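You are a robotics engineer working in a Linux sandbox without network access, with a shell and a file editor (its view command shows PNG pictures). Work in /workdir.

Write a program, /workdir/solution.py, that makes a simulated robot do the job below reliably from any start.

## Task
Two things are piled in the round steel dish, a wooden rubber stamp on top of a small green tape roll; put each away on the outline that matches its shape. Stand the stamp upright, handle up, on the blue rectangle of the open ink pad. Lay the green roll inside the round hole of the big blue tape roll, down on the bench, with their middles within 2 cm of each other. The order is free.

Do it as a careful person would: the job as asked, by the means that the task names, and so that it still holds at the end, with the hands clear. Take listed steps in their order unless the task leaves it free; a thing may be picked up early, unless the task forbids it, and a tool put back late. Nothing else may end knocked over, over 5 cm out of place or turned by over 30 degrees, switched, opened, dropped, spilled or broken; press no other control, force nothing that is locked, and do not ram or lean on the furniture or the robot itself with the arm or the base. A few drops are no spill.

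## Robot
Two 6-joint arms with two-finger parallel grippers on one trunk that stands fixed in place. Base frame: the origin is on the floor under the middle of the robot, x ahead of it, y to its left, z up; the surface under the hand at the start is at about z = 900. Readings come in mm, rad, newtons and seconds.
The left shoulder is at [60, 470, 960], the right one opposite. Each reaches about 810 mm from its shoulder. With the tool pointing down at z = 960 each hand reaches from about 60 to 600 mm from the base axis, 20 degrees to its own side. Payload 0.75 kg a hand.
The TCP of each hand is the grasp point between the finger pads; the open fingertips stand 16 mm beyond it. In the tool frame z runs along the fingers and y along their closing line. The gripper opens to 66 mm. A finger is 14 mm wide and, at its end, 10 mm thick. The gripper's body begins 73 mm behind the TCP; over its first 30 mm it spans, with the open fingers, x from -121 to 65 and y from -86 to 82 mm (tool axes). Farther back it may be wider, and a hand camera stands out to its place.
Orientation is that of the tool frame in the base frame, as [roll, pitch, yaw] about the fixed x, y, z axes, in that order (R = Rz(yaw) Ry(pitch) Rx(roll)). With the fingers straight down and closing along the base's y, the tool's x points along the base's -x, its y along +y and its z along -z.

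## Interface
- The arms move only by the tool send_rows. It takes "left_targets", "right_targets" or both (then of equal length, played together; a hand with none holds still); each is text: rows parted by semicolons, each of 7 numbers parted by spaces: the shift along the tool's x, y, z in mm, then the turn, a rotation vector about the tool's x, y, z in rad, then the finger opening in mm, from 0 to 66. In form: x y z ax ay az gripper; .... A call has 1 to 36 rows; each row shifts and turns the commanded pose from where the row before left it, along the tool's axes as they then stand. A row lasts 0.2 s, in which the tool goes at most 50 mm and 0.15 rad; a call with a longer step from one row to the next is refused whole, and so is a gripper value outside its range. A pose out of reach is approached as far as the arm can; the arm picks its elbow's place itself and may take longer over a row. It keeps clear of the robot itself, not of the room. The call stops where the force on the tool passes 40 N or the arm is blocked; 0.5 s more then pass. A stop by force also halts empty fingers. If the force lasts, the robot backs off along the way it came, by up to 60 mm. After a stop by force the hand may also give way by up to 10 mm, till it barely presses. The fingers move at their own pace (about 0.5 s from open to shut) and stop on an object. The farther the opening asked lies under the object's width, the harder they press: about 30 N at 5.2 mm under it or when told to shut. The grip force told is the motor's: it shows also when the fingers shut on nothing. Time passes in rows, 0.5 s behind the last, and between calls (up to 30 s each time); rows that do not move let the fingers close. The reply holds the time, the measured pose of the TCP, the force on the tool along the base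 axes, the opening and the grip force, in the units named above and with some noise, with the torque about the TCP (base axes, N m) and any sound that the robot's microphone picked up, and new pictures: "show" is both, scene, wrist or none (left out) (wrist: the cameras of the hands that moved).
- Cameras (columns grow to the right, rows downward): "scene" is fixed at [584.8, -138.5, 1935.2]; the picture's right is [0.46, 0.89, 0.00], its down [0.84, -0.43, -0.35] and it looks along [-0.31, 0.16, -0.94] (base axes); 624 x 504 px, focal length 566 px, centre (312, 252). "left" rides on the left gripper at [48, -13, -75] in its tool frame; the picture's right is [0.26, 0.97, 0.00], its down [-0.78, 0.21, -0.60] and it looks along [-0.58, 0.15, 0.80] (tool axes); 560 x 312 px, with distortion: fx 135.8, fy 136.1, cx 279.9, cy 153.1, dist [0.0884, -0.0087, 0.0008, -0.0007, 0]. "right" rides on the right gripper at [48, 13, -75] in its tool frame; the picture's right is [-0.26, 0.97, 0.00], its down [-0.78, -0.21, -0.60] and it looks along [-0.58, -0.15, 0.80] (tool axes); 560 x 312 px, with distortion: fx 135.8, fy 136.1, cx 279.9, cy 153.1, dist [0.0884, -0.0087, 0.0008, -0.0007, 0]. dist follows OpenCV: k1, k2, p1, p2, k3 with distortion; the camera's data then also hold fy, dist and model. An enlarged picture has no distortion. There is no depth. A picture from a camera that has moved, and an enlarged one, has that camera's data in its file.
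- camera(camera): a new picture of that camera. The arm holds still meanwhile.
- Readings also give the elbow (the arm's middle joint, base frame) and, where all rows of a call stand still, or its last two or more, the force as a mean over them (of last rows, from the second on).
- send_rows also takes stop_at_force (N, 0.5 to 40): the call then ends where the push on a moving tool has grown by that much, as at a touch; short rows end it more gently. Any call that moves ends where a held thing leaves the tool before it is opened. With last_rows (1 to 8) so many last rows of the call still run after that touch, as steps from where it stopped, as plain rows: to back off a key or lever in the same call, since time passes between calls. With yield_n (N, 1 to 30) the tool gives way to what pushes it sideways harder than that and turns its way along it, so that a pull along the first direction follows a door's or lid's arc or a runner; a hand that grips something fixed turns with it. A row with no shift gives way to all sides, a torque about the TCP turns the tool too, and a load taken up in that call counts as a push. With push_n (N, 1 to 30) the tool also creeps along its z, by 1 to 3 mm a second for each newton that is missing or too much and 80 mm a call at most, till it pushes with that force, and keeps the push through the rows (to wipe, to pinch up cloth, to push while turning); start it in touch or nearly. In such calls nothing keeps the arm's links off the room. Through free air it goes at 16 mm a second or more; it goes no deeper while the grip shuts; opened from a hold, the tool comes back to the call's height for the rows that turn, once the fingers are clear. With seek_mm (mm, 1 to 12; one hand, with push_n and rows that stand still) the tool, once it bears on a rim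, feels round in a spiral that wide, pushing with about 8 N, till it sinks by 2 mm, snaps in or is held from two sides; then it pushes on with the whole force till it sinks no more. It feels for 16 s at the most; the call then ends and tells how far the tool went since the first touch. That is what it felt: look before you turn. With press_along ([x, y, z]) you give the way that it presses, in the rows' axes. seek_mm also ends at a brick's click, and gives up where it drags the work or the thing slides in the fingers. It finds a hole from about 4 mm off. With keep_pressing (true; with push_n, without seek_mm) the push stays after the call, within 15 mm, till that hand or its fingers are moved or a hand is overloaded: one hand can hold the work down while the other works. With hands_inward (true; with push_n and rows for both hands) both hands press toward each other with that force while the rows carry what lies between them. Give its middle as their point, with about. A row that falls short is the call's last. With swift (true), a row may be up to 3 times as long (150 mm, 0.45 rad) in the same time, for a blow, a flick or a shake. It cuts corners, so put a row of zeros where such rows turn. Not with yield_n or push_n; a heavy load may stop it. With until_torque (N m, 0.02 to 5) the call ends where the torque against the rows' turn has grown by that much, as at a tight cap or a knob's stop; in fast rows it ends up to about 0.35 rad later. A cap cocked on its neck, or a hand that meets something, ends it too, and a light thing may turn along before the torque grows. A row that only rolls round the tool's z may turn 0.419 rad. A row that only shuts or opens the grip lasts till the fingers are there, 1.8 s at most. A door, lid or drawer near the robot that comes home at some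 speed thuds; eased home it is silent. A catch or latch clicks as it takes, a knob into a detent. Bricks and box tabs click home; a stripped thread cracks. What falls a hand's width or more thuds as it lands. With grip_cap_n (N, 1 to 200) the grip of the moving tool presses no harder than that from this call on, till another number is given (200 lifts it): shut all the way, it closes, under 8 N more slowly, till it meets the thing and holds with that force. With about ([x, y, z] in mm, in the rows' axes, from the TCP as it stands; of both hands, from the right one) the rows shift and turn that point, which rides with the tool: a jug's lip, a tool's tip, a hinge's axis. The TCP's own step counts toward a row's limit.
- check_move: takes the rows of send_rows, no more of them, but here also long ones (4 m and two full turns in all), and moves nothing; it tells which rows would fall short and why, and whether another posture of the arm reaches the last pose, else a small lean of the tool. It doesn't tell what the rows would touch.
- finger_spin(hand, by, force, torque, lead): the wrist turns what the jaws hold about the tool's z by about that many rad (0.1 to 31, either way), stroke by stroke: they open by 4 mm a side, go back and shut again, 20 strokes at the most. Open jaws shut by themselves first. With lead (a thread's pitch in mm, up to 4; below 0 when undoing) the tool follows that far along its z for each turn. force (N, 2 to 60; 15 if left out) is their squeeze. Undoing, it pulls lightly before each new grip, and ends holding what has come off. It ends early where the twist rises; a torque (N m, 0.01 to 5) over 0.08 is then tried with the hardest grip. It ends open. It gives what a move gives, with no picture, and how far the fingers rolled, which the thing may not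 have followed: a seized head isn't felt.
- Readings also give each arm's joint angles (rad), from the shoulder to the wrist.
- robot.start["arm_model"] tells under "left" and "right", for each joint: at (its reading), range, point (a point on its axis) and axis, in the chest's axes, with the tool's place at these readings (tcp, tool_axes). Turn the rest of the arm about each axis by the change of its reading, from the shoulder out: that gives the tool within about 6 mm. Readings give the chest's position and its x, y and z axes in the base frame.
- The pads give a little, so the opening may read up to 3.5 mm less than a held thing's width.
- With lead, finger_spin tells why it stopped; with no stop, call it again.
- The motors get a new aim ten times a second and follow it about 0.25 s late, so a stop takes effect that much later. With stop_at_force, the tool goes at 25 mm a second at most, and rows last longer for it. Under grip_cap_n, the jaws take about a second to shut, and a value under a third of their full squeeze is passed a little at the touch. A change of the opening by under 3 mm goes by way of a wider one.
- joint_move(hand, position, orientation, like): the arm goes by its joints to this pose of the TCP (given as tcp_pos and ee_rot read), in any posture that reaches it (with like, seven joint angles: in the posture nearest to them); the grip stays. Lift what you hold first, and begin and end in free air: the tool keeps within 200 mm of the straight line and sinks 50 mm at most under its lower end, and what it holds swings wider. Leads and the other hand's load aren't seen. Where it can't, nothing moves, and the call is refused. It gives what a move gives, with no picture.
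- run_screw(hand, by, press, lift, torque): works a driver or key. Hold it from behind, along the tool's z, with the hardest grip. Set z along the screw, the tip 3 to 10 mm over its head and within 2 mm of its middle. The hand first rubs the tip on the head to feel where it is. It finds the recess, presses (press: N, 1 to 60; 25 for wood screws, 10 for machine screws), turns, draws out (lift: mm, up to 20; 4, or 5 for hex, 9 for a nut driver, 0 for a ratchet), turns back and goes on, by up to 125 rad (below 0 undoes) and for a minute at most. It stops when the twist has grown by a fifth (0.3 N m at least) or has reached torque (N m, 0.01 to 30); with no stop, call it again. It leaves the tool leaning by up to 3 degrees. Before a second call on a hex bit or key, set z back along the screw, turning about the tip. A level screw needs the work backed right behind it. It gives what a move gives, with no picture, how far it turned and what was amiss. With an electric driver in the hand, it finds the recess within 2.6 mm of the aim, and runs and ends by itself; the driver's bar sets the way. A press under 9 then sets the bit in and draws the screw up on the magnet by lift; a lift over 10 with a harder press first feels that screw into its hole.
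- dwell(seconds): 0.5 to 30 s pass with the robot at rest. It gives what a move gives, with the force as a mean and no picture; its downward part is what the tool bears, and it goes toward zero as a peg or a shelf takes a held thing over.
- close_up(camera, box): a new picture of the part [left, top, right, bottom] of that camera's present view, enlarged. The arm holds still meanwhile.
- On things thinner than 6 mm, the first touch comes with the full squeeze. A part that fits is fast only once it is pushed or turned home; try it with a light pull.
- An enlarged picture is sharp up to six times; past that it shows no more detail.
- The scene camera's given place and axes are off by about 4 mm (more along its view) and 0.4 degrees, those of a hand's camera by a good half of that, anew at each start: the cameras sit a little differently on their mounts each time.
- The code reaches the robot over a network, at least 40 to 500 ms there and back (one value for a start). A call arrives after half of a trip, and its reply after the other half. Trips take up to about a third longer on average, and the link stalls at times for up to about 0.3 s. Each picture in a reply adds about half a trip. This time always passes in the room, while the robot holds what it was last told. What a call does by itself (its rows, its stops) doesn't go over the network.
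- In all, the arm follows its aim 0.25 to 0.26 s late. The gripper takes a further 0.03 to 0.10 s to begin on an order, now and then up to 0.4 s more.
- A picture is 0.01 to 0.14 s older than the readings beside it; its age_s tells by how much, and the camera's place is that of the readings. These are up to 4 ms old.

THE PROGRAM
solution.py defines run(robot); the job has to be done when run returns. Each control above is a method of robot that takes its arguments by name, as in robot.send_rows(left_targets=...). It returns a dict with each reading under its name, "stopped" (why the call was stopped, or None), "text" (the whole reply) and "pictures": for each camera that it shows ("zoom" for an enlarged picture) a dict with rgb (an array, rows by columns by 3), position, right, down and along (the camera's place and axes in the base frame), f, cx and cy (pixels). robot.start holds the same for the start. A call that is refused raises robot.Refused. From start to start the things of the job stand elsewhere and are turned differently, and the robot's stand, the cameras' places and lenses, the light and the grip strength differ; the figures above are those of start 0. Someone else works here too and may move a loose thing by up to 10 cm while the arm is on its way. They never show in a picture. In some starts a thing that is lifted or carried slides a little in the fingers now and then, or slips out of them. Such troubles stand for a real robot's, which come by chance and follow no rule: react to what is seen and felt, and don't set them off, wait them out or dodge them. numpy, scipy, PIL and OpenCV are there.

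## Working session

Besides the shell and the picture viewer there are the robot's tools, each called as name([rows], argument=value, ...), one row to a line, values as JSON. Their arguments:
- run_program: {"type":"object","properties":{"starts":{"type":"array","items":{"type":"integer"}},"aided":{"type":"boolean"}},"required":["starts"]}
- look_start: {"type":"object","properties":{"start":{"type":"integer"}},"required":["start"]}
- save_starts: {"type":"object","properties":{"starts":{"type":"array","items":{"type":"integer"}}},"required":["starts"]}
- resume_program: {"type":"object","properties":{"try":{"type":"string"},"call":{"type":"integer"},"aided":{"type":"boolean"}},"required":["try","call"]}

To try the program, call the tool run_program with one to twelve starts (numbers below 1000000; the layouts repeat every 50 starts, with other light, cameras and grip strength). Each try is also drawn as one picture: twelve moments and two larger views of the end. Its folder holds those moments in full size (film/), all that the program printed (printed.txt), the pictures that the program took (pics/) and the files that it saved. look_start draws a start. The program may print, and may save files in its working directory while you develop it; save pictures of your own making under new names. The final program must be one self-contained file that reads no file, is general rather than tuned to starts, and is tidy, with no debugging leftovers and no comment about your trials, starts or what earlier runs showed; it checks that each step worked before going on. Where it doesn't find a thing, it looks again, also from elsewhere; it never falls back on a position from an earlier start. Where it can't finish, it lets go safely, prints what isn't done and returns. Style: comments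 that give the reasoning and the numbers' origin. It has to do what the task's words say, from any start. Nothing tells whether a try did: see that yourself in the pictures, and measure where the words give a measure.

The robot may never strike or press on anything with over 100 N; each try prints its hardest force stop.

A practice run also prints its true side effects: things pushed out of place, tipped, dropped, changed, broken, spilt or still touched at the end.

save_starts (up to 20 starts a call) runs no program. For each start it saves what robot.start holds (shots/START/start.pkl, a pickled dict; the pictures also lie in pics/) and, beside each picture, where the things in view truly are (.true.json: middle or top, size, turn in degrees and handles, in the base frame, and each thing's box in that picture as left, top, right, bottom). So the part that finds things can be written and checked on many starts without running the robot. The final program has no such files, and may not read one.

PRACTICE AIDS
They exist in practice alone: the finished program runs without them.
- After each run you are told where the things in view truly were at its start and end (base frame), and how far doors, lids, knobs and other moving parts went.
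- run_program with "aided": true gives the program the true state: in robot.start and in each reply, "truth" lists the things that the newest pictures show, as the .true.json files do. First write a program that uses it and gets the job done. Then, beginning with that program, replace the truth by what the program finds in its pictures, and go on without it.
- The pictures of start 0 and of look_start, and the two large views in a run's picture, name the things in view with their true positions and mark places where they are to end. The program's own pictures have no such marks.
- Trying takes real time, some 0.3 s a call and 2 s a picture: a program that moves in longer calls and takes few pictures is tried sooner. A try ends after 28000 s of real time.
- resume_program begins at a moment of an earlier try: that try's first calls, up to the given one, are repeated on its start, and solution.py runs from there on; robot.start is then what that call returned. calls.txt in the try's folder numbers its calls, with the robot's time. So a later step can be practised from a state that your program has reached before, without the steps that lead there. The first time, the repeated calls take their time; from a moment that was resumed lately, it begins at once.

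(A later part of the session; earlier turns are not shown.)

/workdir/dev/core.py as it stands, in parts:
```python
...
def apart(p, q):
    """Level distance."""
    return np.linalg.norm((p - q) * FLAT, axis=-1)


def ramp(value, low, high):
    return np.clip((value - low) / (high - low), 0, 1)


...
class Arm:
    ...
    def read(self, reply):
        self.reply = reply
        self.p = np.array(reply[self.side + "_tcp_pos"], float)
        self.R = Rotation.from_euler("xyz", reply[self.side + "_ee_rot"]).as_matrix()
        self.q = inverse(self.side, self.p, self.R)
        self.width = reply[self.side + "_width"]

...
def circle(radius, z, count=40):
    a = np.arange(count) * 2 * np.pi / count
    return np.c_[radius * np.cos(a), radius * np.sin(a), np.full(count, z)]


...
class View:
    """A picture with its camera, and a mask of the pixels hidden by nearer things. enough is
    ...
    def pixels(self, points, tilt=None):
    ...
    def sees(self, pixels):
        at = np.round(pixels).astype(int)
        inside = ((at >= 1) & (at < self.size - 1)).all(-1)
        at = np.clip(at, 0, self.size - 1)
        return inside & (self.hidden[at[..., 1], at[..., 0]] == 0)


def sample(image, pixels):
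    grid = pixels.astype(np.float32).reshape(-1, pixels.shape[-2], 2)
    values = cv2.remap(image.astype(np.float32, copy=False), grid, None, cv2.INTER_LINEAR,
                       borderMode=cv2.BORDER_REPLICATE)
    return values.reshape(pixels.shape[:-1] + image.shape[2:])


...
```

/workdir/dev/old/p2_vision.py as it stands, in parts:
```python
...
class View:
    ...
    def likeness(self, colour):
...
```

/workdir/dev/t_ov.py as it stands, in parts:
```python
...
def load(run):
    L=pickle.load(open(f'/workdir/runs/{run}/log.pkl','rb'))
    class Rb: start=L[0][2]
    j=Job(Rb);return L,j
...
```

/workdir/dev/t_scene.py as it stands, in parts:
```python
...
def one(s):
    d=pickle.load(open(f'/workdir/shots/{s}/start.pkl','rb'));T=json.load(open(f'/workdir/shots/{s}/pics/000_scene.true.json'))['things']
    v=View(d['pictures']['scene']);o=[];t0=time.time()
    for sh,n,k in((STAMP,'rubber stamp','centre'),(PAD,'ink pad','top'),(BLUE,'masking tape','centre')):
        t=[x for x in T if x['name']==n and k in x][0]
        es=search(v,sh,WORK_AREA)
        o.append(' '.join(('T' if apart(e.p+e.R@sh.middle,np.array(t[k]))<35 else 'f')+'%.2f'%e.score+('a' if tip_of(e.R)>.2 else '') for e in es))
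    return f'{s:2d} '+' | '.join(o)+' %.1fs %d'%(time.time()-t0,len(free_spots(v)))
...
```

run_program(starts=[32,62,67,70,51,64,81,85], aided=true)

```text
start 32: the program ran to its end; ended at 100 s after 72 calls; force stops 0; side effects: none; picture: runs/018_start32/film.png
truly, at the start (base frame, mm): rubber stamp middle [325.0, -100.0, 965.0], turned -90.0 degrees; ink pad top [427.0, -394.0, 914.0], turned 16.0 degrees; insulating tape middle [325.0, -100.0, 916.0], turned -90.0 degrees; white front bench middle [590.0, 85.0, 885.0], turned -90.0 degrees; steel sample dish middle [325.0, -100.0, 925.0], turned -90.0 degrees; ink pad middle [417.0, -359.0, 908.0], turned 16.0 degrees; cup lid middle [560.0, -355.0, 1004.0], turned -85.0 degrees; masking tape middle [307.0, 191.0, 912.0], turned -90.0 degrees; kitchen scale tare button middle [544.0, 625.0, 919.0], slid to -0.0 (shut 0.0, open 2.0); plastic cup middle [560.0, -355.0, 953.0], turned -85.0 degrees; plastic cup middle [555.0, -450.0, 953.0], turned -65.0 degrees; top drawer middle [385.0, 587.0, 766.0], slid to 0.0 (shut 0.0, open 360.0); tester ram middle [730.0, 360.0, 1164.0], slid to 0.0 (shut 0.0, open 58.0)
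truly, at the end (base frame, mm): rubber stamp middle [426.0, -392.0, 953.0], turned -164.0 degrees; ink pad top [427.0, -394.0, 914.0], turned 16.0 degrees; insulating tape middle [305.0, 189.0, 909.0], turned -93.0 degrees; white front bench middle [590.0, 85.0, 885.0], turned -90.0 degrees; ink pad middle [417.0, -359.0, 908.0], turned 16.0 degrees; masking tape middle [307.0, 191.0, 912.0], turned -90.0 degrees; cup lid middle [560.0, -355.0, 1004.0], turned -85.0 degrees; plastic cup middle [555.0, -450.0, 953.0], turned -65.0 degrees; plastic cup middle [560.0, -355.0, 953.0], turned -85.0 degrees; steel sample dish middle [325.0, -100.0, 925.0], turned -90.0 degrees
truly, parts that move: kitchen scale tare button slides from 0 (shut) to 2 (open) mm: -0 at the start, -0 to -0 on the way, -0 at the end; top drawer slides from 0 (shut) to 360 (open) mm: 0 at the start, 0 to 0 on the way, 0 at the end; tester ram slides from 0 (shut) to 58 (open) mm: 0 at the start, 0 to 0 on the way, 0 at the end; yellow reset key slides from 0 (shut) to 3 (open) mm: -0 at the start, -0 to -0 on the way, -0 at the end; blue find part key slides from 0 (shut) to 3 (open) mm: -0 at the start, -0 to -0 on the way, -0 at the end; black forward key slides from 0 (shut) to 3 (open) mm: -0 at the start, -0 to -0 on the way, -0 at the end; green belt on key slides from 0 (shut) to 3 (open) mm: -0 at the start, -0 to -0 on the way, -0 at the end; white back key slides from 0 (shut) to 3 (open) mm: -0 at the start, -0 to -0 on the way, -0 at the end
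Done: the stamp stands on the ink pad and the green roll lies in the blue roll.

start 62: the program ran to its end; ended at 113 s after 76 calls; force stops 0; side effects: none; picture: runs/018_start62/film.png
truly, at the start (base frame, mm): rubber stamp middle [465.0, -50.0, 965.0], turned -90.0 degrees; ink pad top [507.0, -294.0, 914.0], turned 172.0 degrees; insulating tape middle [465.0, -50.0, 916.0], turned -90.0 degrees; white front bench middle [740.0, 135.0, 885.0], turned -90.0 degrees; steel sample dish middle [465.0, -50.0, 925.0], turned -90.0 degrees; masking tape middle [469.0, 238.0, 912.0], turned -90.0 degrees; ink pad middle [502.0, -330.0, 908.0], turned 172.0 degrees
truly, at the end (base frame, mm): rubber stamp middle [509.0, -294.0, 953.0], turned 172.0 degrees; ink pad top [507.0, -294.0, 914.0], turned 172.0 degrees; insulating tape middle [467.0, 237.0, 909.0], turned -106.0 degrees; white front bench middle [740.0, 135.0, 885.0], turned -90.0 degrees; ink pad middle [502.0, -330.0, 908.0], turned 172.0 degrees; masking tape middle [469.0, 238.0, 912.0], turned -90.0 degrees
truly, parts that move: yellow reset key slides from 0 (shut) to 3 (open) mm: -0 at the start, -0 to -0 on the way, -0 at the end; blue find part key slides from 0 (shut) to 3 (open) mm: -0 at the start, -0 to -0 on the way, -0 at the end; green belt on key slides from 0 (shut) to 3 (open) mm: -0 at the start, -0 to -0 on the way, -0 at the end; black forward key slides from 0 (shut) to 3 (open) mm: -0 at the start, -0 to -0 on the way, -0 at the end; red belt off key slides from 0 (shut) to 3 (open) mm: -0 at the start, -0 to -0 on the way, -0 at the end; white back key slides from 0 (shut) to 3 (open) mm: -0 at the start, -0 to -0 on the way, -0 at the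 end; feed handwheel turns from 0 (shut) to 360 (open) degrees: -0 at the start, -0 to -0 on the way, -0 at the end; red emergency stop button slides from 0 (shut) to 6 (open) mm: 0 at the start, 0 to 0 on the way, 0 at the end
Done: the stamp stands on the ink pad and the green roll lies in the blue roll.

start 67: the program ran to its end; ended at 112 s after 71 calls; force stops 0; side effects: none; picture: runs/018_start67/film.png
truly, at the start (base frame, mm): rubber stamp middle [463.0, -50.0, 965.0], turned -90.0 degrees; ink pad top [334.0, -298.0, 914.0], turned -160.0 degrees; insulating tape middle [463.0, -50.0, 916.0], turned -90.0 degrees; white front bench middle [640.0, 135.0, 885.0], turned -90.0 degrees; masking tape middle [364.0, 277.0, 912.0], turned -90.0 degrees; ink pad middle [347.0, -332.0, 908.0], turned -160.0 degrees; steel sample dish middle [463.0, -50.0, 925.0], turned -90.0 degrees; cup lid middle [610.0, -305.0, 1004.0], turned -85.0 degrees; plastic cup middle [610.0, -305.0, 953.0], turned -85.0 degrees
truly, at the end (base frame, mm): rubber stamp middle [337.0, -297.0, 953.0], turned -160.0 degrees; ink pad top [335.0, -298.0, 914.0], turned -160.0 degrees; insulating tape middle [366.0, 274.0, 909.0], turned -93.0 degrees; white front bench middle [640.0, 135.0, 885.0], turned -90.0 degrees; ink pad middle [347.0, -332.0, 908.0], turned -160.0 degrees; masking tape middle [364.0, 277.0, 912.0], turned -90.0 degrees; plastic cup middle [605.0, -400.0, 953.0], turned -65.0 degrees; cup lid middle [610.0, -305.0, 1004.0], turned -85.0 degrees; plastic cup middle [610.0, -305.0, 953.0], turned -85.0 degrees
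truly, parts that move: yellow reset key slides from 0 (shut) to 3 (open) mm: -0 at the start, -0 to -0 on the way, -0 at the end; blue find part key slides from 0 (shut) to 3 (open) mm: -0 at the start, -0 to -0 on the way, -0 at the end; black forward key slides from 0 (shut) to 3 (open) mm: -0 at the start, -0 to -0 on the way, -0 at the end; red belt off key slides from 0 (shut) to 3 (open) mm: -0 at the start, -0 to -0 on the way, -0 at the end; white back key slides from 0 (shut) to 3 (open) mm: -0 at the start, -0 to -0 on the way, -0 at the end; red main switch turns from -90 (shut) to 0 (open) degrees: 0 at the start, 0 to 0 on the way, 0 at the end; black mode switch turns from 0 (shut) to 60 (open) degrees: 0 at the start, 0 to 0 on the way, 0 at the end; feed handwheel turns from 0 (shut) to 360 (open) degrees: -0 at the start, -0 to -0 on the way, -0 at the end
Done: the stamp stands on the ink pad and the green roll lies in the blue roll.

start 70: the program ran to its end; ended at 109 s after 74 calls; force stops 0; side effects: none; picture: runs/018_start70/film.png
truly, at the start (base frame, mm): rubber stamp middle [460.0, 50.0, 965.0], turned -90.0 degrees; ink pad top [431.0, -261.0, 914.0], turned 70.0 degrees; insulating tape middle [460.0, 50.0, 916.0], turned -90.0 degrees; white front bench middle [640.0, 235.0, 885.0], turned -90.0 degrees; steel sample dish middle [460.0, 50.0, 925.0], turned -90.0 degrees; ink pad middle [397.0, -248.0, 908.0], turned 70.0 degrees; plastic cup middle [605.0, -300.0, 953.0], turned -65.0 degrees; masking tape middle [557.0, 398.0, 912.0], turned -90.0 degrees; cup lid middle [610.0, -205.0, 1004.0], turned -85.0 degrees; plastic cup middle [685.0, 270.0, 953.0], turned -105.0 degrees
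truly, at the end (base frame, mm): rubber stamp middle [433.0, -261.0, 953.0], turned -111.0 degrees; insulating tape middle [557.0, 394.0, 909.0], turned -72.0 degrees; white front bench middle [640.0, 235.0, 885.0], turned -90.0 degrees; ink pad middle [397.0, -248.0, 908.0], turned 70.0 degrees; masking tape middle [557.0, 398.0, 912.0], turned -90.0 degrees; plastic cup middle [605.0, -300.0, 953.0], turned -65.0 degrees
truly, parts that move: yellow reset key slides from 0 (shut) to 3 (open) mm: -0 at the start, -0 to -0 on the way, -0 at the end; green belt on key slides from 0 (shut) to 3 (open) mm: -0 at the start, -0 to -0 on the way, -0 at the end; blue find part key slides from 0 (shut) to 3 (open) mm: -0 at the start, -0 to -0 on the way, -0 at the end; red belt off key slides from 0 (shut) to 3 (open) mm: -0 at the start, -0 to -0 on the way, -0 at the end; black forward key slides from 0 (shut) to 3 (open) mm: -0 at the start, -0 to -0 on the way, -0 at the end; white back key slides from 0 (shut) to 3 (open) mm: -0 at the start, -0 to -0 on the way, -0 at the end; feed handwheel turns from 0 (shut) to 360 (open) degrees: -0 at the start, -0 to -0 on the way, -0 at the end; red emergency stop button slides from 0 (shut) to 6 (open) mm: 0 at the start, 0 to 0 on the way, 0 at the end
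Done: the stamp stands on the ink pad and the green roll lies in the blue roll.

start 51: the program ran to its end; ended at 113 s after 72 calls; force stops 0; side effects: none; picture: runs/018_start51/film.png
truly, at the start (base frame, mm): rubber stamp middle [413.0, 50.0, 965.0], turned -90.0 degrees; ink pad top [382.0, -113.0, 914.0], turned 170.0 degrees; insulating tape middle [413.0, 50.0, 916.0], turned -90.0 degrees; white front bench middle [590.0, 235.0, 885.0], turned -90.0 degrees; ink pad middle [376.0, -149.0, 908.0], turned 170.0 degrees; masking tape middle [337.0, 361.0, 912.0], turned -90.0 degrees; steel sample dish middle [413.0, 50.0, 925.0], turned -90.0 degrees; cup lid middle [560.0, -205.0, 1004.0], turned -85.0 degrees; plastic cup middle [560.0, -205.0, 953.0], turned -85.0 degrees; plastic cup middle [555.0, -300.0, 953.0], turned -65.0 degrees; plastic cup middle [638.0, 270.0, 953.0], turned -105.0 degrees
truly, at the end (base frame, mm): rubber stamp middle [384.0, -113.0, 953.0], turned 169.0 degrees; ink pad top [382.0, -113.0, 914.0], turned 170.0 degrees; insulating tape middle [340.0, 360.0, 909.0], turned -76.0 degrees; white front bench middle [590.0, 235.0, 885.0], turned -90.0 degrees; masking tape middle [337.0, 361.0, 912.0], turned -90.0 degrees; plastic cup middle [555.0, -300.0, 953.0], turned -65.0 degrees; ink pad middle [376.0, -149.0, 908.0], turned 170.0 degrees; cup lid middle [560.0, -205.0, 1004.0], turned -85.0 degrees; green test key middle [630.0, 450.0, 947.0], slid to -0.0 (shut 0.0, open 3.0)
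truly, parts that move: green test key slides from 0 (shut) to 3 (open) mm: -0 at the start, -0 to -0 on the way, -0 at the end; yellow reset key slides from 0 (shut) to 3 (open) mm: -0 at the start, -0 to -0 on the way, -0 at the end; green belt on key slides from 0 (shut) to 3 (open) mm: -0 at the start, -0 to -0 on the way, -0 at the end; blue find part key slides from 0 (shut) to 3 (open) mm: -0 at the start, -0 to -0 on the way, -0 at the end; red belt off key slides from 0 (shut) to 3 (open) mm: -0 at the start, -0 to -0 on the way, -0 at the end; black forward key slides from 0 (shut) to 3 (open) mm: -0 at the start, -0 to -0 on the way, -0 at the end; white back key slides from 0 (shut) to 3 (open) mm: -0 at the start, -0 to -0 on the way, -0 at the end; feed handwheel turns from 0 (shut) to 360 (open) degrees: -0 at the start, -0 to -0 on the way, -0 at the end
Done: the stamp stands on the ink pad and the green roll lies in the blue roll.

start 64: the program ran to its end; ended at 109 s after 70 calls; force stops 0; side effects: none; picture: runs/018_start64/film.png
truly, at the start (base frame, mm): rubber stamp middle [417.0, 50.0, 965.0], turned -90.0 degrees; ink pad top [393.0, -127.0, 914.0], turned 176.0 degrees; insulating tape middle [417.0, 50.0, 916.0], turned -90.0 degrees; white front bench middle [590.0, 235.0, 885.0], turned -90.0 degrees; masking tape middle [281.0, 261.0, 912.0], turned -90.0 degrees; ink pad middle [391.0, -163.0, 908.0], turned 176.0 degrees; steel sample dish middle [417.0, 50.0, 925.0], turned -90.0 degrees; cup lid middle [560.0, -205.0, 1004.0], turned -85.0 degrees; plastic cup middle [560.0, -205.0, 953.0], turned -85.0 degrees; plastic cup middle [555.0, -300.0, 953.0], turned -65.0 degrees; plastic cup middle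 [642.0, 270.0, 953.0], turned -105.0 degrees
truly, at the end (base frame, mm): rubber stamp middle [394.0, -127.0, 953.0], turned 177.0 degrees; ink pad top [393.0, -127.0, 914.0], turned 176.0 degrees; insulating tape middle [280.0, 263.0, 909.0], turned -73.0 degrees; white front bench middle [590.0, 235.0, 885.0], turned -90.0 degrees; masking tape middle [281.0, 261.0, 912.0], turned -90.0 degrees; plastic cup middle [555.0, -300.0, 953.0], turned -65.0 degrees; ink pad middle [391.0, -163.0, 908.0], turned 176.0 degrees; cup lid middle [560.0, -205.0, 1004.0], turned -85.0 degrees; green test key middle [630.0, 450.0, 947.0], slid to -0.0 (shut 0.0, open 3.0)
truly, parts that move: green test key slides from 0 (shut) to 3 (open) mm: -0 at the start, -0 to -0 on the way, -0 at the end; yellow reset key slides from 0 (shut) to 3 (open) mm: -0 at the start, -0 to -0 on the way, -0 at the end; green belt on key slides from 0 (shut) to 3 (open) mm: -0 at the start, -0 to -0 on the way, -0 at the end; blue find part key slides from 0 (shut) to 3 (open) mm: -0 at the start, -0 to -0 on the way, -0 at the end; red belt off key slides from 0 (shut) to 3 (open) mm: -0 at the start, -0 to -0 on the way, -0 at the end; black forward key slides from 0 (shut) to 3 (open) mm: -0 at the start, -0 to -0 on the way, -0 at the end; white back key slides from 0 (shut) to 3 (open) mm: -0 at the start, -0 to -0 on the way, -0 at the end; red main switch turns from -90 (shut) to 0 (open) degrees: 0 at the start, 0 to 0 on the way, 0 at the end
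Done: the stamp stands on the ink pad and the green roll lies in the blue roll.

start 81: the program ran to its end; ended at 121 s after 72 calls; force stops 0; side effects: none; picture: runs/018_start81/film.png
truly, at the start (base frame, mm): rubber stamp middle [437.0, -50.0, 965.0], turned -90.0 degrees; ink pad top [413.0, -394.0, 914.0], turned 51.0 degrees; insulating tape middle [437.0, -50.0, 916.0], turned -90.0 degrees; white front bench middle [590.0, 135.0, 885.0], turned -90.0 degrees; steel sample dish middle [437.0, -50.0, 925.0], turned -90.0 degrees; cup lid middle [560.0, -305.0, 1004.0], turned -85.0 degrees; ink pad middle [385.0, -371.0, 908.0], turned 51.0 degrees; plastic cup middle [560.0, -305.0, 953.0], turned -85.0 degrees; plastic cup middle [555.0, -400.0, 953.0], turned -65.0 degrees; kitchen scale tare button middle [544.0, 675.0, 919.0], slid to -0.0 (shut 0.0, open 2.0); green test key middle [630.0, 350.0, 947.0], slid to -0.0 (shut 0.0, open 3.0); masking tape middle [539.0, 222.0, 912.0], turned -90.0 degrees; top drawer middle [385.0, 637.0, 766.0], slid to 0.0 (shut 0.0, open 360.0); tester ram middle [730.0, 410.0, 1164.0], slid to 0.0 (shut 0.0, open 58.0)
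truly, at the end (base frame, mm): rubber stamp middle [413.0, -391.0, 953.0], turned -128.0 degrees; ink pad top [413.0, -394.0, 914.0], turned 51.0 degrees; insulating tape middle [539.0, 219.0, 909.0], turned -95.0 degrees; white front bench middle [590.0, 135.0, 885.0], turned -90.0 degrees; ink pad middle [385.0, -371.0, 908.0], turned 51.0 degrees; plastic cup middle [555.0, -400.0, 953.0], turned -65.0 degrees; cup lid middle [560.0, -305.0, 1004.0], turned -85.0 degrees; plastic cup middle [560.0, -305.0, 953.0], turned -85.0 degrees; kitchen scale tare button middle [544.0, 675.0, 919.0], slid to -0.0 (shut 0.0, open 2.0); masking tape middle [539.0, 222.0, 912.0], turned -90.0 degrees; green test key middle [630.0, 350.0, 947.0], slid to -0.0 (shut 0.0, open 3.0)
truly, parts that move: kitchen scale tare button slides from 0 (shut) to 2 (open) mm: -0 at the start, -0 to -0 on the way, -0 at the end; green test key slides from 0 (shut) to 3 (open) mm: -0 at the start, -0 to -0 on the way, -0 at the end; top drawer slides from 0 (shut) to 360 (open) mm: 0 at the start, 0 to 0 on the way, 0 at the end; tester ram slides from 0 (shut) to 58 (open) mm: 0 at the start, 0 to 0 on the way, 0 at the end; yellow reset key slides from 0 (shut) to 3 (open) mm: -0 at the start, -0 to -0 on the way, -0 at the end; blue find part key slides from 0 (shut) to 3 (open) mm: -0 at the start, -0 to -0 on the way, -0 at the end; green belt on key slides from 0 (shut) to 3 (open) mm: -0 at the start, -0 to -0 on the way, -0 at the end; black forward key slides from 0 (shut) to 3 (open) mm: -0 at the start, -0 to -0 on the way, -0 at the end
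Done: the stamp stands on the ink pad and the green roll lies in the blue roll.

start 85: the program ran to its end; ended at 95 s after 71 calls; force stops 0; side effects: none; picture: runs/018_start85/film.png
truly, at the start (base frame, mm): rubber stamp middle [388.0, -50.0, 965.0], turned -90.0 degrees; ink pad top [390.0, -282.0, 914.0], turned 101.0 degrees; insulating tape middle [388.0, -50.0, 916.0], turned -90.0 degrees; white front bench middle [590.0, 135.0, 885.0], turned -90.0 degrees; steel sample dish middle [388.0, -50.0, 925.0], turned -90.0 degrees; ink pad middle [354.0, -289.0, 908.0], turned 101.0 degrees; masking tape middle [274.0, 222.0, 912.0], turned -90.0 degrees; cup lid middle [560.0, -305.0, 1004.0], turned -85.0 degrees; kitchen scale tare button middle [544.0, 675.0, 919.0], slid to -0.0 (shut 0.0, open 2.0); plastic cup middle [560.0, -305.0, 953.0], turned -85.0 degrees; green test key middle [630.0, 350.0, 947.0], slid to -0.0 (shut 0.0, open 3.0); tester ram middle [730.0, 410.0, 1164.0], slid to 0.0 (shut 0.0, open 58.0); top drawer middle [385.0, 637.0, 766.0], slid to 0.0 (shut 0.0, open 360.0); plastic cup middle [555.0, -400.0, 953.0], turned -65.0 degrees
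truly, at the end (base frame, mm): rubber stamp middle [389.0, -281.0, 953.0], turned -79.0 degrees; insulating tape middle [277.0, 219.0, 909.0], turned -86.0 degrees; white front bench middle [590.0, 135.0, 885.0], turned -90.0 degrees; ink pad middle [354.0, -289.0, 908.0], turned 101.0 degrees; masking tape middle [274.0, 222.0, 912.0], turned -90.0 degrees; plastic cup middle [555.0, -400.0, 953.0], turned -65.0 degrees; cup lid middle [560.0, -305.0, 1004.0], turned -85.0 degrees; plastic cup middle [560.0, -305.0, 953.0], turned -85.0 degrees; green test key middle [630.0, 350.0, 947.0], slid to -0.0 (shut 0.0, open 3.0)
truly, parts that move: kitchen scale tare button slides from 0 (shut) to 2 (open) mm: -0 at the start, -0 to -0 on the way, -0 at the end; green test key slides from 0 (shut) to 3 (open) mm: -0 at the start, -0 to -0 on the way, -0 at the end; tester ram slides from 0 (shut) to 58 (open) mm: 0 at the start, 0 to 0 on the way, 0 at the end; top drawer slides from 0 (shut) to 360 (open) mm: 0 at the start, 0 to 0 on the way, 0 at the end; yellow reset key slides from 0 (shut) to 3 (open) mm: -0 at the start, -0 to -0 on the way, -0 at the end; black forward key slides from 0 (shut) to 3 (open) mm: -0 at the start, -0 to -0 on the way, -0 at the end; white back key slides from 0 (shut) to 3 (open) mm: -0 at the start, -0 to -0 on the way, -0 at the end; red belt off key slides from 0 (shut) to 3 (open) mm: -0 at the start, -0 to -0 on the way, -0 at the end
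Done: the stamp stands on the ink pad and the green roll lies in the blue roll.
```

```bash
cd /workdir; grep -n -v "survey\|search\|close_up\|camera" runs/017_start32/dev.txt | awk '/plan right h63 lean 5 toward -138/{f=1} f{print; n++} n>26{exit}' | cut -c1-200; ls runs/017_start32 | grep ov_ | head -30
```

```text
166:   > plan right h63 lean 5 toward -138 nose 42 -> [ 425. -525.  900.] upright
167:#75 l t 208.6 rows 6 p [248.4, 449.9, 1153.5] F [ 1  0 -8] w 66.2 0.1 
168:#76 r t 211.8 rows 13 p [482.7, -190.5, 1022.4] F [-23 -15 -11] w 65.9 0.0 
171:   > follow stamp p [ 418.  -250.3  918.8] yaw 131 tip 95.7 ax 41 E [-0.6  0.5 -0.2] s 0.72
172:#77 r t 220.5 rows 2 p [471.5, -204.7, 965.0] F [21 14  2] w 65.9 0.0 
173:   > follow stamp p [ 420.  -250.4  916.7] yaw 131 tip 93.6 ax 41 E [-0.7 -0.5 -0. ] s 0.82
174:#78 r t 221.6 rows 1 p [470.7, -205.4, 964.8] F [12  8 -1] w 56.4 0.1 
175:#79 r t 222.8 rows 3 p [469.6, -207.3, 938.0] F [13  9  4] w 56.4 0.0 
176:#80 r t 223.6 rows 1 p [469.3, -208.8, 928.3] F [2 1 5] w 56.4 0.0 
177:#81 r t 224.4 rows 1 p [468.1, -209.0, 921.6] F [9 5 5] w 56.4 0.1 
178:#82 r t 225.2 rows 1 p [467.5, -208.3, 919.4] F [11  8  3] w 56.4 0.1 
179:#83 r t 226.0 rows 1 p [468.0, -208.2, 918.5] F [14  9 12] w 55.9 0.2 
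180:   > creep -2.5
181:#84 r t 227.5 rows 1 p [467.5, -207.7, 918.4] F [3 2 4] w 29.8 20.7 
182:      TRUE rubber stamp [450.0, -220.0, 915.0] 131.0 89
183:#85 r t 230.7 rows 11 p [467.8, -208.3, 1042.7] F [16 10  9] w 0.0 16.2 stopped in row 11 (right hand): the held thing left the tool; the commanded pose is now the measured one stopped in row 11 (
184:      TRUE rubber stamp [493.0, -248.0, 916.0] -180.0 89
185:   !! attempt the right arm fell short: stopped in row 11 (right hand): the held thing left the tool; the commanded pose is now the measured one
186:#86 r t 233.2 rows 9 p [246.1, -451.7, 1155.7] F [8 1 9] w 65.6 0.0 
192:   > locate ink pad p [ 435.8 -390.1  912.6] yaw 16 tip 1.1 ax -133 E [-0.  0.  0.] s 0.96
200:#93 r t 245.5 rows 7 p [404.8, -242.5, 1117.8] F [-13  -9 -13] w 65.6 0.1 
217:#101 r t 273.2 rows 4 p [274.9, -303.5, 1121.7] F [9 6 7] w 65.6 0.1 
236:#110 r t 303.9 rows 6 p [281.1, -76.8, 1115.1] F [-10 -19 -15] w 65.6 0.0 
259:#121 r t 345.5 rows 8 p [417.5, -327.2, 1120.8] F [-14  -6 -12] w 65.6 0.0 
274:#128 r t 368.2 rows 6 p [244.8, -452.0, 1153.6] F [9 1 9] w 65.6 0.0 
275:#129 l t 370.1 rows 6 p [277.3, 301.8, 1114.4] F [-8  6 -8] w 66.2 0.1 
292:#137 l t 397.7 rows 6 p [285.6, 80.9, 1114.5] F [-10  19 -15] w 66.2 0.1 
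ov_005_locatei.png
ov_007_locates.png
ov_008_follows.png
ov_009_follows.png
ov_010_follows.png
ov_018_held.png
ov_023_locatei.png
ov_027_locates.png
ov_032_locates.png
ov_036_locates.png
ov_042_locates.png
ov_046_locates.png
ov_051_locates.png
ov_055_locates.png
ov_059_locates.png
ov_063_locates.png
ov_070_locates.png
ov_074_locates.png
ov_076_follows.png
ov_077_follows.png
ov_089_locatei.png
ov_092_locates.png
ov_097_locates.png
ov_100_locates.png
ov_106_locates.png
ov_109_locates.png
ov_116_locates.png
ov_120_locates.png
ov_124_locates.png
ov_127_locates.png
```

```bash
cd /workdir; cat > dev/t_tall.py <<'E'
exec(open('/workdir/dev/t_scene.py').read().split("def one(s)")[0])
def tall(view):
    grey = np.log(view.rgb.mean(2) + 8)
    even = ndimage.gaussian_gradient_magnitude(grey, 1.0) < 0.03
    bare = even & (view.likeness["pale"] > 0.8)
    low = ndimage.binary_dilation((view.likeness["dark"] > 0.5) | (view.likeness["blue"] > 0.5), iterations=4)
    return ~bare & ~low, bare
ims=[]
for s in map(int,sys.argv[1:]):
    d=pickle.load(open(f'/workdir/shots/{s}/start.pkl','rb'));v=View(d['pictures']['scene'])
    t,b=tall(v);im=v.rgb.copy();im[t]=0.4*im[t]+[150,0,0]
    ims.append(np.uint8(im[230:]))
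rows=[np.hstack(ims[i:i+2]) for i in range(0,len(ims),2)]
cv2.imwrite('/workdir/dev/m.png',np.vstack(rows)[...,::-1])
E
python3 dev/t_tall.py 0 5 9 14 23 31 32 35
```

```text
(no output)
```

View /workdir/dev/m.png

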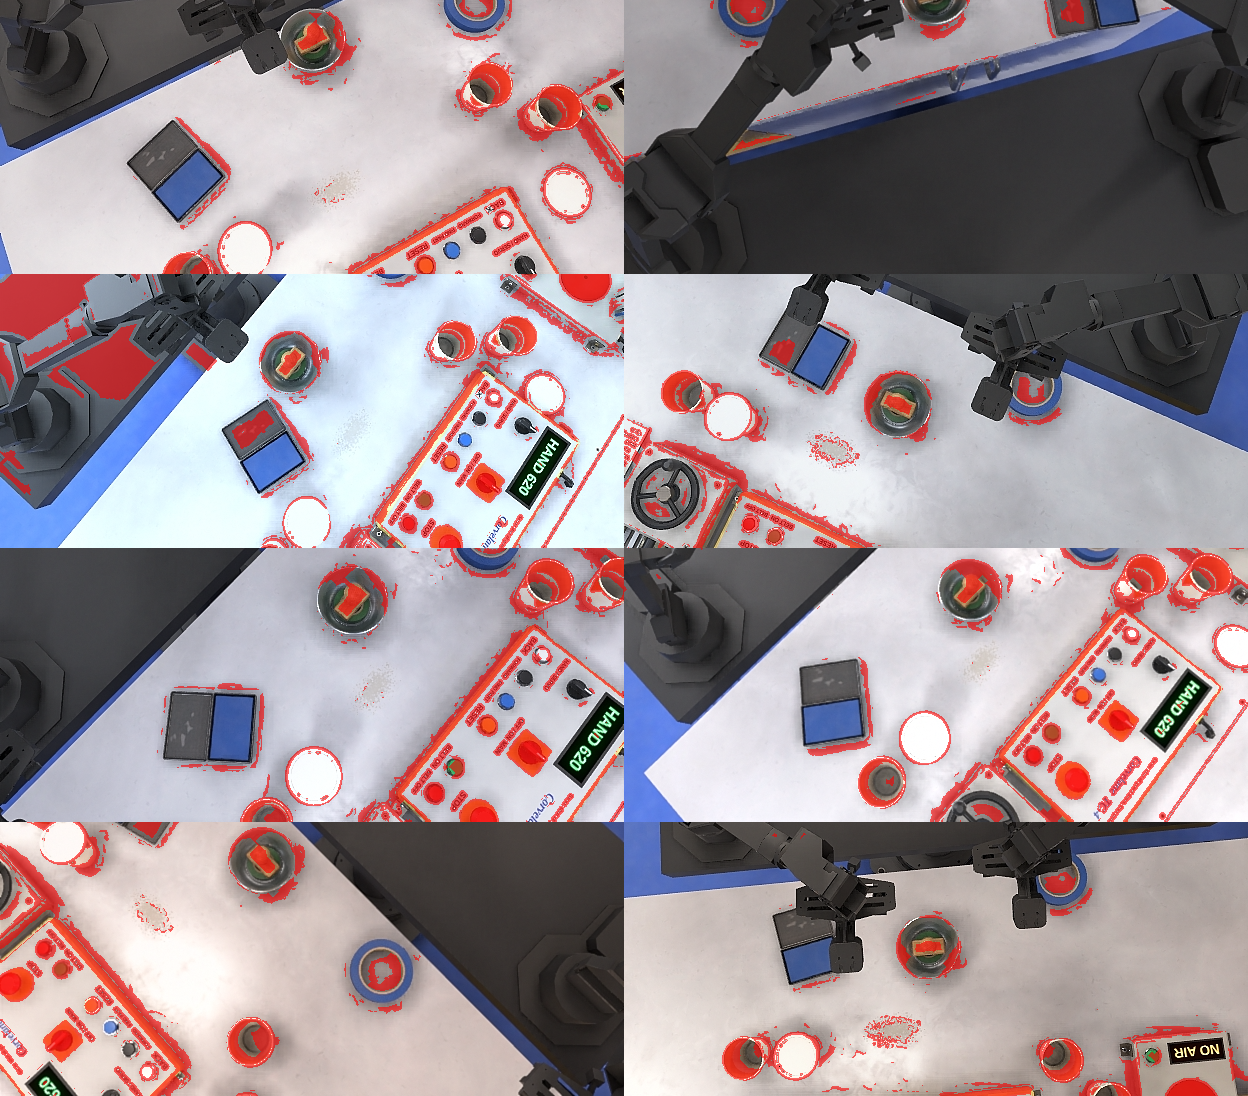

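```bash
cd /workdir; cat > dev/t_hand.py <<'E'
exec(open('/workdir/dev/t_scene.py').read().split("def one(s)")[0])
ims=[]
for s,side in ((35,'right'),(14,'right'),(35,'left'),(5,'left')):
    d=pickle.load(open(f'/workdir/shots/{s}/start.pkl','rb'));v=View(d['pictures']['scene'])
    p=np.array(d[side+'_tcp_pos']);R=Rotation.from_euler('xyz',d[side+'_ee_rot']).as_matrix()
    # rectify onto the plane z=-90 of the tool
    x,y=np.meshgrid(np.arange(-150,100,0.7),np.arange(-110,110,0.7),indexing='ij')
    G=np.stack([x,y,np.full_like(x,-90)],-1)
    im=np.uint8(255*(sample(v.rgb,v.pixels(p+G@R.T))/255)**0.5).copy()
    P=lambda a,b:(int((b+110)/.7),int((a+150)/.7))
    cv2.rectangle(im,P(-121,-86),P(65,82),(255,0,0),1)
    for a in (-80,-40,0,40): cv2.line(im,P(a,-110),P(a,110),(0,255,0),1)
    for b in (-30,30): cv2.line(im,P(-150,b),P(100,b),(0,255,0),1)
    ims.append(im)
cv2.imwrite('/workdir/dev/m.png',np.hstack(ims)[...,::-1])
E
python3 dev/t_hand.py
```

```text
(no output)
```

View /workdir/dev/m.png

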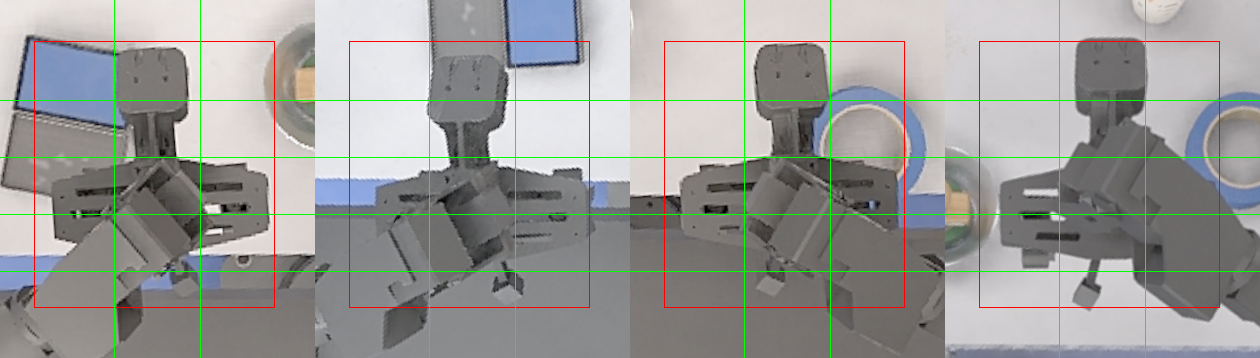

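```bash
cd /workdir; cat > dev/t_cup.py <<'E'
exec(open('/workdir/dev/t_scene.py').read().split("def one(s)")[0])
CUP_TOP, CUP_RADIUS = 1006., 41.
def find_cups(view, dish, least=0.7):
    x, y = np.meshgrid(np.arange(300, 800, 4.0), np.arange(-600, 600, 4.0), indexing="ij")
    grid = np.stack([x, y, np.full_like(x, CUP_TOP)], -1)
    at = view.pixels(grid)
    grey = sample(np.log(view.rgb.mean(2) + 8), at)
    return
def find_cups(view, least=0.6):
    step=2.0
    x, y = np.meshgrid(np.arange(250, 800, step), np.arange(-650, 650, step), indexing="ij")
    grid = np.stack([x, y, np.full_like(x, CUP_TOP)], -1)
    at = view.pixels(grid); seen=view.sees(at)
    grey = sample(np.log(view.rgb[...,2] + 8), at)
    g = np.stack([ndimage.gaussian_filter(grey, 1.0, order=o) for o in ((1,0),(0,1))],-1)*seen[...,None]
    n=np.linalg.norm(g,axis=-1,keepdims=True)
    u=g/(n+1e-9); w=ramp(n[...,0],0.004,0.015)
    total=count=0
    for d in circle(1,0,32)[:,:2]:
        e=ndimage.maximum_filter(w*ramp(np.abs(u@d),0.9,0.97),3)
        total=total+ndimage.shift(e,-d*CUP_RADIUS/step,order=0)
        count=count+ndimage.shift(seen*1.,-d*CUP_RADIUS/step,order=0)
    score=total/np.maximum(count,16)
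    score=ndimage.gaussian_filter(score,1)
    peak=(score==ndimage.maximum_filter(score,25))&(score>least)
    return grid[peak],score[peak]
def one(s):
    d=pickle.load(open(f'/workdir/shots/{s}/start.pkl','rb'));T=json.load(open(f'/workdir/shots/{s}/pics/000_scene.true.json'))['things']
    v=View(d['pictures']['scene']);C,S=find_cups(v)
    tr=[np.array(x['centre'],float) for x in T if x['name']=='plastic cup' and 'centre' in x]
    oth=[(x['name'][:4],np.array(x['centre'],float)) for x in T if 'centre' in x and x['name'] in('masking tape','steel sample dish','ink pad')]
    o=[]
    for t in tr:
        k=[i for i in range(len(C)) if apart(C[i],t)<25]
        o.append('%.2f/%.0f'%(S[k[0]],apart(C[k[0]],t)) if k else 'MISS%s'%np.int32(t[:2]))
    for c,sc in zip(C,S):
        if all(apart(c,t)>=25 for t in tr) and c[0]<660: o.append('[%s %.2f]'%(''.join(n for n,t in oth if apart(c,t)<70) or np.int32(c[:2]),sc))
    return f'{s} '+' '.join(o)
if __name__=='__main__':
    from multiprocessing import Pool
    for r in Pool(2).map(one,range(40)): print(r)
E
export OMP_NUM_THREADS=1; time python3 dev/t_cup.py
```

```text
0 0.88/7 1.02/12 0.84/15 [[250 -74] 0.63] [[254 256] 0.89] [stee 0.78] [[286 -74] 0.75] [stee 0.92] [ink  0.73] [mask 1.00] [ink  0.71] [[610 276] 0.86] [[626 444] 0.66] [[652 370] 0.72]
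1 MISS[ 555 -300] 0.86/20 [[250 450] 0.76] [[260 568] 0.79] [[278 520] 0.64] [mask 0.79] [[288 476] 0.77] [mask 1.00] [ink  0.71] [ink  0.67] [[398 452] 0.82] [stee 0.93] [[624 408] 0.78] [[642 340] 0.62]
2 0.89/12 [[268 244] 0.87] [[ 270 -142] 0.80] [[272 -70] 0.90] [[ 284 -194] 0.62] [[304 -34] 0.68] [stee 0.98] [mask 1.00] [ink  0.69] [ink  0.75] [[ 642 -326] 0.85] [[ 654 -246] 0.60]
3 0.99/7 1.01/1 [[270 -34] 0.71] [[270 118] 0.75] [[270 144] 0.79] [[ 272 -148] 0.87] [[272   4] 0.69] [[272  88] 0.79] [[274 -80] 0.82] [mask 1.00] [ink  0.68] [[ 418 -316] 0.68] [stee 0.94] [[ 608 -334] 0.77]
4 0.97/9 0.96/1 0.73/1 [[ 252 -208] 0.78] [[260  74] 0.66] [stee 0.96] [ink  0.67] [mask 1.00] [ink  0.72]
5 0.83/7 0.77/18 0.83/11 [[250 274] 0.66] [[ 268 -392] 0.63] [ink  0.76] [[336  54] 0.71] [stee 0.95] [[ 352 -250] 0.67] [[ 378 -198] 0.71] [[384 122] 0.63] [mask 1.00] [[ 418 -292] 0.61] [[ 430 -200] 0.60] [[462 112] 0.75] [[ 504 -248] 0.80] [[ 528 -322] 0.80] [[544 156] 0.88] [[578 394] 0.84] [[624 230] 0.77] [[ 636 -476] 0.69] [[ 636 -406] 0.81]
6 MISS[ 560 -255] MISS[646 220] MISS[ 555 -350] [[250 198] 0.78] [[250 294] 0.63] [mask 0.74] [[446 110] 1.00] [[ 452 -216] 0.71] [[488 -60] 0.90] [[ 518 -218] 0.76] [[548 -78] 0.79]
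7 0.75/10 0.85/19 0.75/12 [[ 250 -394] 0.66] [[ 270 -282] 0.67] [stee 0.97] [mask 1.00] [ink  0.64] [[ 362 -406] 0.71] [[ 404 -370] 0.62] [[ 428 -288] 0.68] [[ 432 -214] 0.73] [[ 458 -260] 0.75] [[ 486 -216] 0.64] [[496 160] 0.81] [[ 500 -364] 0.62] [[ 554 -258] 0.84] [[572 240] 0.79] [[582 348] 0.87] [[622 260] 0.82] [[ 636 -252] 0.65] [[ 646 -198] 0.61]
8 0.64/11 0.81/12 0.76/13 [[ 250 -524] 0.89] [ink  0.93] [ink  0.75] [stee 0.96] [mask 1.00] [[ 398 -362] 0.68] [[ 402 -176] 0.63] [[416 600] 0.62] [[ 446 -160] 0.74] [[454 606] 0.80] [[ 464 -232] 0.75] [[498 160] 0.87] [[516 642] 0.70] [[ 528 -166] 0.62] [[560 326] 0.73] [[562 436] 0.75] [[ 586 -230] 0.77] [[ 602 -368] 0.72] [[604 260] 0.82] [[614 180] 0.68] [[ 618 -458] 0.72] [[638 262] 0.85] [[ 650 -174] 0.68]
9 0.85/4 0.97/11 [[264 -32] 0.85] [[266  92] 0.86] [[270  20] 0.64] [[ 294 -106] 0.73] [[298 156] 0.83] [stee 0.97] [mask 1.00] [ink  0.77] [ink  0.68] [[608 648] 0.75]
10 0.96/24 0.98/14 0.80/21 [[250 138] 0.62] [stee 0.80] [ink  0.72] [stee 0.94] [ink  0.73] [mask 1.00] [[ 444 -164] 0.76] [[512 350] 0.68]
11 0.96/11 MISS[ 610 -205] MISS[ 605 -300] [[250  -8] 0.86] [[250  66] 0.82] [[ 258 -160] 0.63] [mask 0.93] [[260 160] 0.64] [[260 192] 0.78] [[272 240] 0.73] [[ 290 -120] 0.62] [mask 0.74] [stee 0.94] [mask 0.74] [ink  0.68] [ink  0.64] [[ 354 -102] 0.70] [mask 0.84] [[640 328] 0.93]
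12 [[254  68] 0.78] [[ 256 -350] 0.72] [[ 262 -482] 0.74] [[262 -36] 0.88] [[264 156] 0.83] [[ 266 -274] 0.72] [[266  30] 0.72] [[ 292 -446] 0.72] [[ 294 -408] 0.65] [[ 304 -360] 0.81] [[ 304 -304] 0.71] [[342  60] 0.66] [[376  10] 0.82] [[ 414 -364] 0.79] [mask 1.00] [stee 0.98] [ink  0.62] [[ 502 -252] 0.63]
13 0.93/7 0.98/7 MISS[ 555 -350] [ink  0.60] [ink  0.79] [[310 174] 0.73] [ink  0.66] [ink  0.82] [stee 0.97] [mask 1.00] [[ 540 -320] 0.64] [[604 376] 0.72] [[620 450] 0.71] [[652 314] 0.89]
14 0.99/17 MISS[ 555 -300] MISS[642 270] [[250 158] 0.63] [mask 0.62] [mask 0.90] [ink  0.72] [[342 220] 0.66] [[380 -84] 0.64] [ink  0.66] [stee 0.97] [[434 -92] 0.62] [[520   6] 0.64] [[ 554 -272] 0.75]
15 0.92/7 0.93/10 [stee 0.64] [stee 0.70] [[400 158] 0.80] [[406 220] 0.77] [[412 190] 0.77] [[488 452] 1.02] [[514   8] 0.69] [[ 568 -116] 0.62] [[574 380] 0.65] [[578  -8] 0.63] [[586 -36] 0.65] [[ 622 -262] 0.61] [[ 622 -162] 0.63] [[ 630 -326] 0.61] [[632 274] 0.87] [[642 218] 0.66] [[ 644 -440] 0.62] [[654 382] 0.78]
16 MISS[ 560 -255] 0.82/9 MISS[ 555 -350] [[ 280 -130] 0.76] [[ 342 -128] 0.68] [[350 392] 1.04] [[358 108] 0.79] [[362  70] 0.76] [[364 144] 0.78] [[522 350] 0.62] [[538 214] 0.62] [[542 -40] 0.70] [[548 296] 0.77] [[ 568 -372] 0.98] [[568 232] 0.64] [[ 572 -280] 0.86] [[ 616 -478] 0.62] [[648 -50] 0.60]
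17 MISS[ 610 -305] [[250 -90] 0.87] [[260 114] 0.66] [[262  12] 0.79] [[262  80] 0.63] [[272 188] 0.88] [ink  0.66] [mask 1.00] [ink  0.75] [[468 194] 0.67] [stee 0.93] [[654 284] 0.72]
18 MISS[536 220] MISS[ 560 -255] MISS[ 555 -350] [mask 1.00] [[260 462] 0.82] [[268  72] 0.75] [ink  0.78] [stee 0.95] [[ 298 -156] 0.72] [[ 364 -166] 0.66] [ink  0.68] [[ 404 -168] 0.73] [[404 298] 0.82] [[410 128] 0.68] [[ 416 -320] 0.75] [[ 428 -240] 0.69] [[ 452 -292] 0.73] [[452 104] 0.77] [[ 470 -132] 0.63] [[ 472 -186] 0.70] [[498 148] 0.67] [[ 500 -216] 0.76] [[ 522 -296] 0.82] [[ 536 -240] 0.87] [[548 192] 0.66] [[566 402] 0.75] [[578 302] 0.76]
19 MISS[ 555 -350] 0.78/13 0.97/7 [mask 0.79] [[250 514] 0.72] [[286 334] 0.86] [mask 0.61] [[ 310 -484] 0.71] [mask 0.68] [stee 0.95] [[342 280] 0.66] [[348 314] 0.60] [ink  0.66] [[ 374 -446] 0.80] [[ 376 -520] 0.72] [[376 364] 0.77] [mask 0.70] [ink  0.69] [ink  0.79] [[412 376] 0.64] [[460 344] 0.84] [[ 482 -498] 0.60] [[514 644] 0.75] [[ 520 -362] 0.86] [[538 206] 0.88] [[572 450] 0.69] [[584 340] 0.79] [[624 292] 0.85] [[ 630 -462] 0.77] [[644 636] 0.63] [[650 108] 0.71]
20 0.99/2 0.94/6 0.88/10 [[ 270 -212] 0.70] [[ 270 -138] 0.74] [[272 -82] 0.64] [[284 -28] 0.78] [[302 338] 0.77] [ink  0.66] [ink  0.69] [stee 0.98] [mask 1.00]
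21 0.83/3 MISS[635 169] [[ 254 -156] 0.67] [[260 126] 0.74] [[262 -78] 0.79] [[264 266] 0.79] [[282 190] 0.66] [mask 0.81] [[386 188] 0.85] [ink  0.69] [stee 0.86] [ink  0.64] [[ 592 -348] 0.89] [[606 146] 0.89] [[620 100] 0.66] [[640 462] 0.69] [[642 370] 0.61]
22 0.94/16 0.91/16 MISS[ 555 -350] [[264 214] 0.65] [[326 164] 0.82] [[ 332 -156] 0.73] [stee 0.96] [mask 1.00] [ink  0.64] [ink  0.68] [ink  0.64] [[600 440] 0.63] [[606 354] 0.71] [[628 282] 0.90] [[638 464] 0.64]
23 0.83/13 0.98/8 [[270 278] 0.82] [ink  0.70] [ink  0.67] [stee 0.97] [mask 1.00] [[616 478] 0.72] [[638 366] 0.62] [[650 256] 0.84] [[656 484] 0.63]
24 1.01/2 0.94/14 MISS[ 555 -350] [[ 250 -192] 0.80] [[ 250 -106] 0.80] [[250 224] 0.82] [[ 252 -158] 0.90] [[256  96] 0.82] [[260 176] 0.85] [[ 296 -208] 0.63] [[314 138] 0.62] [ink  0.70] [stee 0.94] [[ 366 -156] 0.71] [[370 164] 0.75] [ink  0.66] [mask 1.00] [[608 350] 0.75] [[624 436] 0.71] [[634 390] 0.69] [[648 302] 0.83]
25 0.99/5 0.94/11 0.88/24 [[260 282] 0.89] [[ 266 -160] 0.78] [[ 266 -124] 0.82] [[ 268 -204] 0.77] [[274 -46] 0.77] [ink  0.76] [stee 0.94] [ink  0.70] [mask 1.00] [[604 648] 0.70]
26 0.77/12 0.99/2 [[250 114] 0.88] [[250 308] 0.63] [[268 184] 0.91] [[268 264] 0.85] [[280  86] 0.68] [[ 282 -238] 0.86] [[322 122] 0.71] [mask 1.00] [stee 0.98] [ink  0.64] [[ 444 -110] 0.64] [[ 480 -134] 0.64] [[578 330] 0.67] [[ 610 -350] 0.85]
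27 0.61/12 0.81/20 0.84/16 [[278 222] 0.90] [[296 -64] 0.78] [ink  0.70] [ink  0.73] [stee 0.95] [mask 1.00] [[620 386] 0.71] [[630 522] 0.62] [[642 480] 0.69]
28 0.92/9 0.97/12 0.76/22 [[ 250 -152] 0.69] [[304 156] 0.62] [stee 0.96] [[ 386 -182] 0.65] [ink  0.67] [[ 416 -174] 0.62] [mask 1.00] [[ 566 -206] 0.64] [[612 386] 0.69]
29 MISS[635 220] [[392 316] 1.04] [[402 100] 0.81] [stee 0.81] [mask 0.76] [[420 144] 0.81] [[456 -84] 0.78] [[622 -34] 0.79] [[ 658 -244] 0.97]
30 0.64/10 MISS[ 555 -350] 0.90/3 [[ 250 -164] 0.75] [[250 -84] 0.66] [[ 252 -212] 0.70] [mask 0.83] [[ 298 -188] 0.66] [ink  0.74] [mask 0.98] [stee 0.95] [ink  0.62] [ink  0.68] [[558 648] 0.72] [[606 438] 0.66] [[632 340] 0.63]
31 0.99/11 0.78/11 [ink  0.79] [ink  0.68] [stee 0.93] [stee 0.93] [[504  74] 0.63] [[508  38] 0.62] [mask 1.00] [[560 612] 0.65] [[ 570 -376] 0.84] [[600 386] 0.61] [[ 624 -372] 0.61] [[656 210] 0.71]
32 0.98/9 0.76/10 [[294 512] 0.60] [mask 1.00] [[ 338 -350] 0.82] [stee 0.95] [[ 426 -280] 0.72] [ink  0.63] [[ 544 -294] 0.67] [[546 128] 0.84] [[642 172] 0.62]
33 0.73/12 MISS[618 220] 0.84/10 [ink  0.75] [ink  0.67] [[328 136] 0.74] [ink  0.67] [[ 344 -100] 0.73] [stee 0.97] [mask 1.00] [[604 370] 0.61] [[610 194] 0.93] [[616 424] 0.72]
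34 MISS[ 560 -255] 0.72/5 MISS[ 555 -350] [[266 -64] 0.63] [[282 208] 0.84] [stee 0.95] [mask 1.00] [ink  0.68] [ink  0.65]
35 0.99/7 0.87/6 0.97/2 [[250 132] 0.68] [mask 0.68] [[ 258 -246] 0.76] [[ 258 -138] 0.62] [[ 284 -196] 0.87] [[ 294 -148] 0.77] [mask 0.94] [ink  0.75] [ink  0.74] [[ 348 -158] 0.62] [[348 146] 0.71] [ink  0.75] [stee 0.97] [[ 552 -144] 0.65] [[ 560 -188] 0.63] [[ 590 -122] 0.64] [[610 428] 0.69] [[616 320] 0.61] [[ 622 -242] 0.64]
36 0.76/9 MISS[ 610 -255] [[ 250 -200] 0.63] [[ 278 -264] 0.64] [[ 280 -224] 0.66] [[ 314 -226] 0.69] [[314 448] 0.63] [[ 374 -188] 0.62] [[436  52] 0.86] [[ 446 -160] 0.81] [[ 450 -220] 0.75] [[472 264] 0.99] [[490  92] 0.86]
37 0.71/11 0.99/13 MISS[ 555 -350] [[ 250 -128] 0.82] [ink  0.72] [stee 0.95] [[330 202] 0.65] [[ 338 -118] 0.76] [[350  76] 0.77] [[ 354 -266] 0.62] [[360 114] 0.65] [mask 0.71] [[ 378 -188] 0.80] [[ 438 -202] 0.65] [[ 480 -304] 0.81] [[ 484 -172] 0.72] [[496 216] 0.82] [[ 536 -328] 0.71] [[560 378] 0.69] [[564 490] 0.67] [[576 294] 0.77] [[ 592 -318] 0.62] [[ 614 -398] 0.72] [[624 232] 0.65] [[626 316] 0.79] [[ 636 -132] 0.66] [[652 118] 0.66] [[654  20] 0.69]
38 0.99/9 0.77/8 [[274 600] 0.88] [[ 276 -274] 0.75] [ink  0.62] [ink  0.70] [stee 0.96] [ink  0.61] [mask 1.00] [[564 648] 0.72] [[626 186] 0.89] [[656 462] 0.64]
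39 0.81/4 [[ 250 -152] 0.85] [[ 260 -242] 0.68] [[286 -42] 0.86] [[294 310] 0.85] [mask 1.00] [[416  90] 0.63] [ink  0.73] [stee 0.95] [ink  0.63] [[628 614] 0.66] [[636 174] 0.86]
real	0m8.752s
user	0m15.338s
sys	0m0.859s
```

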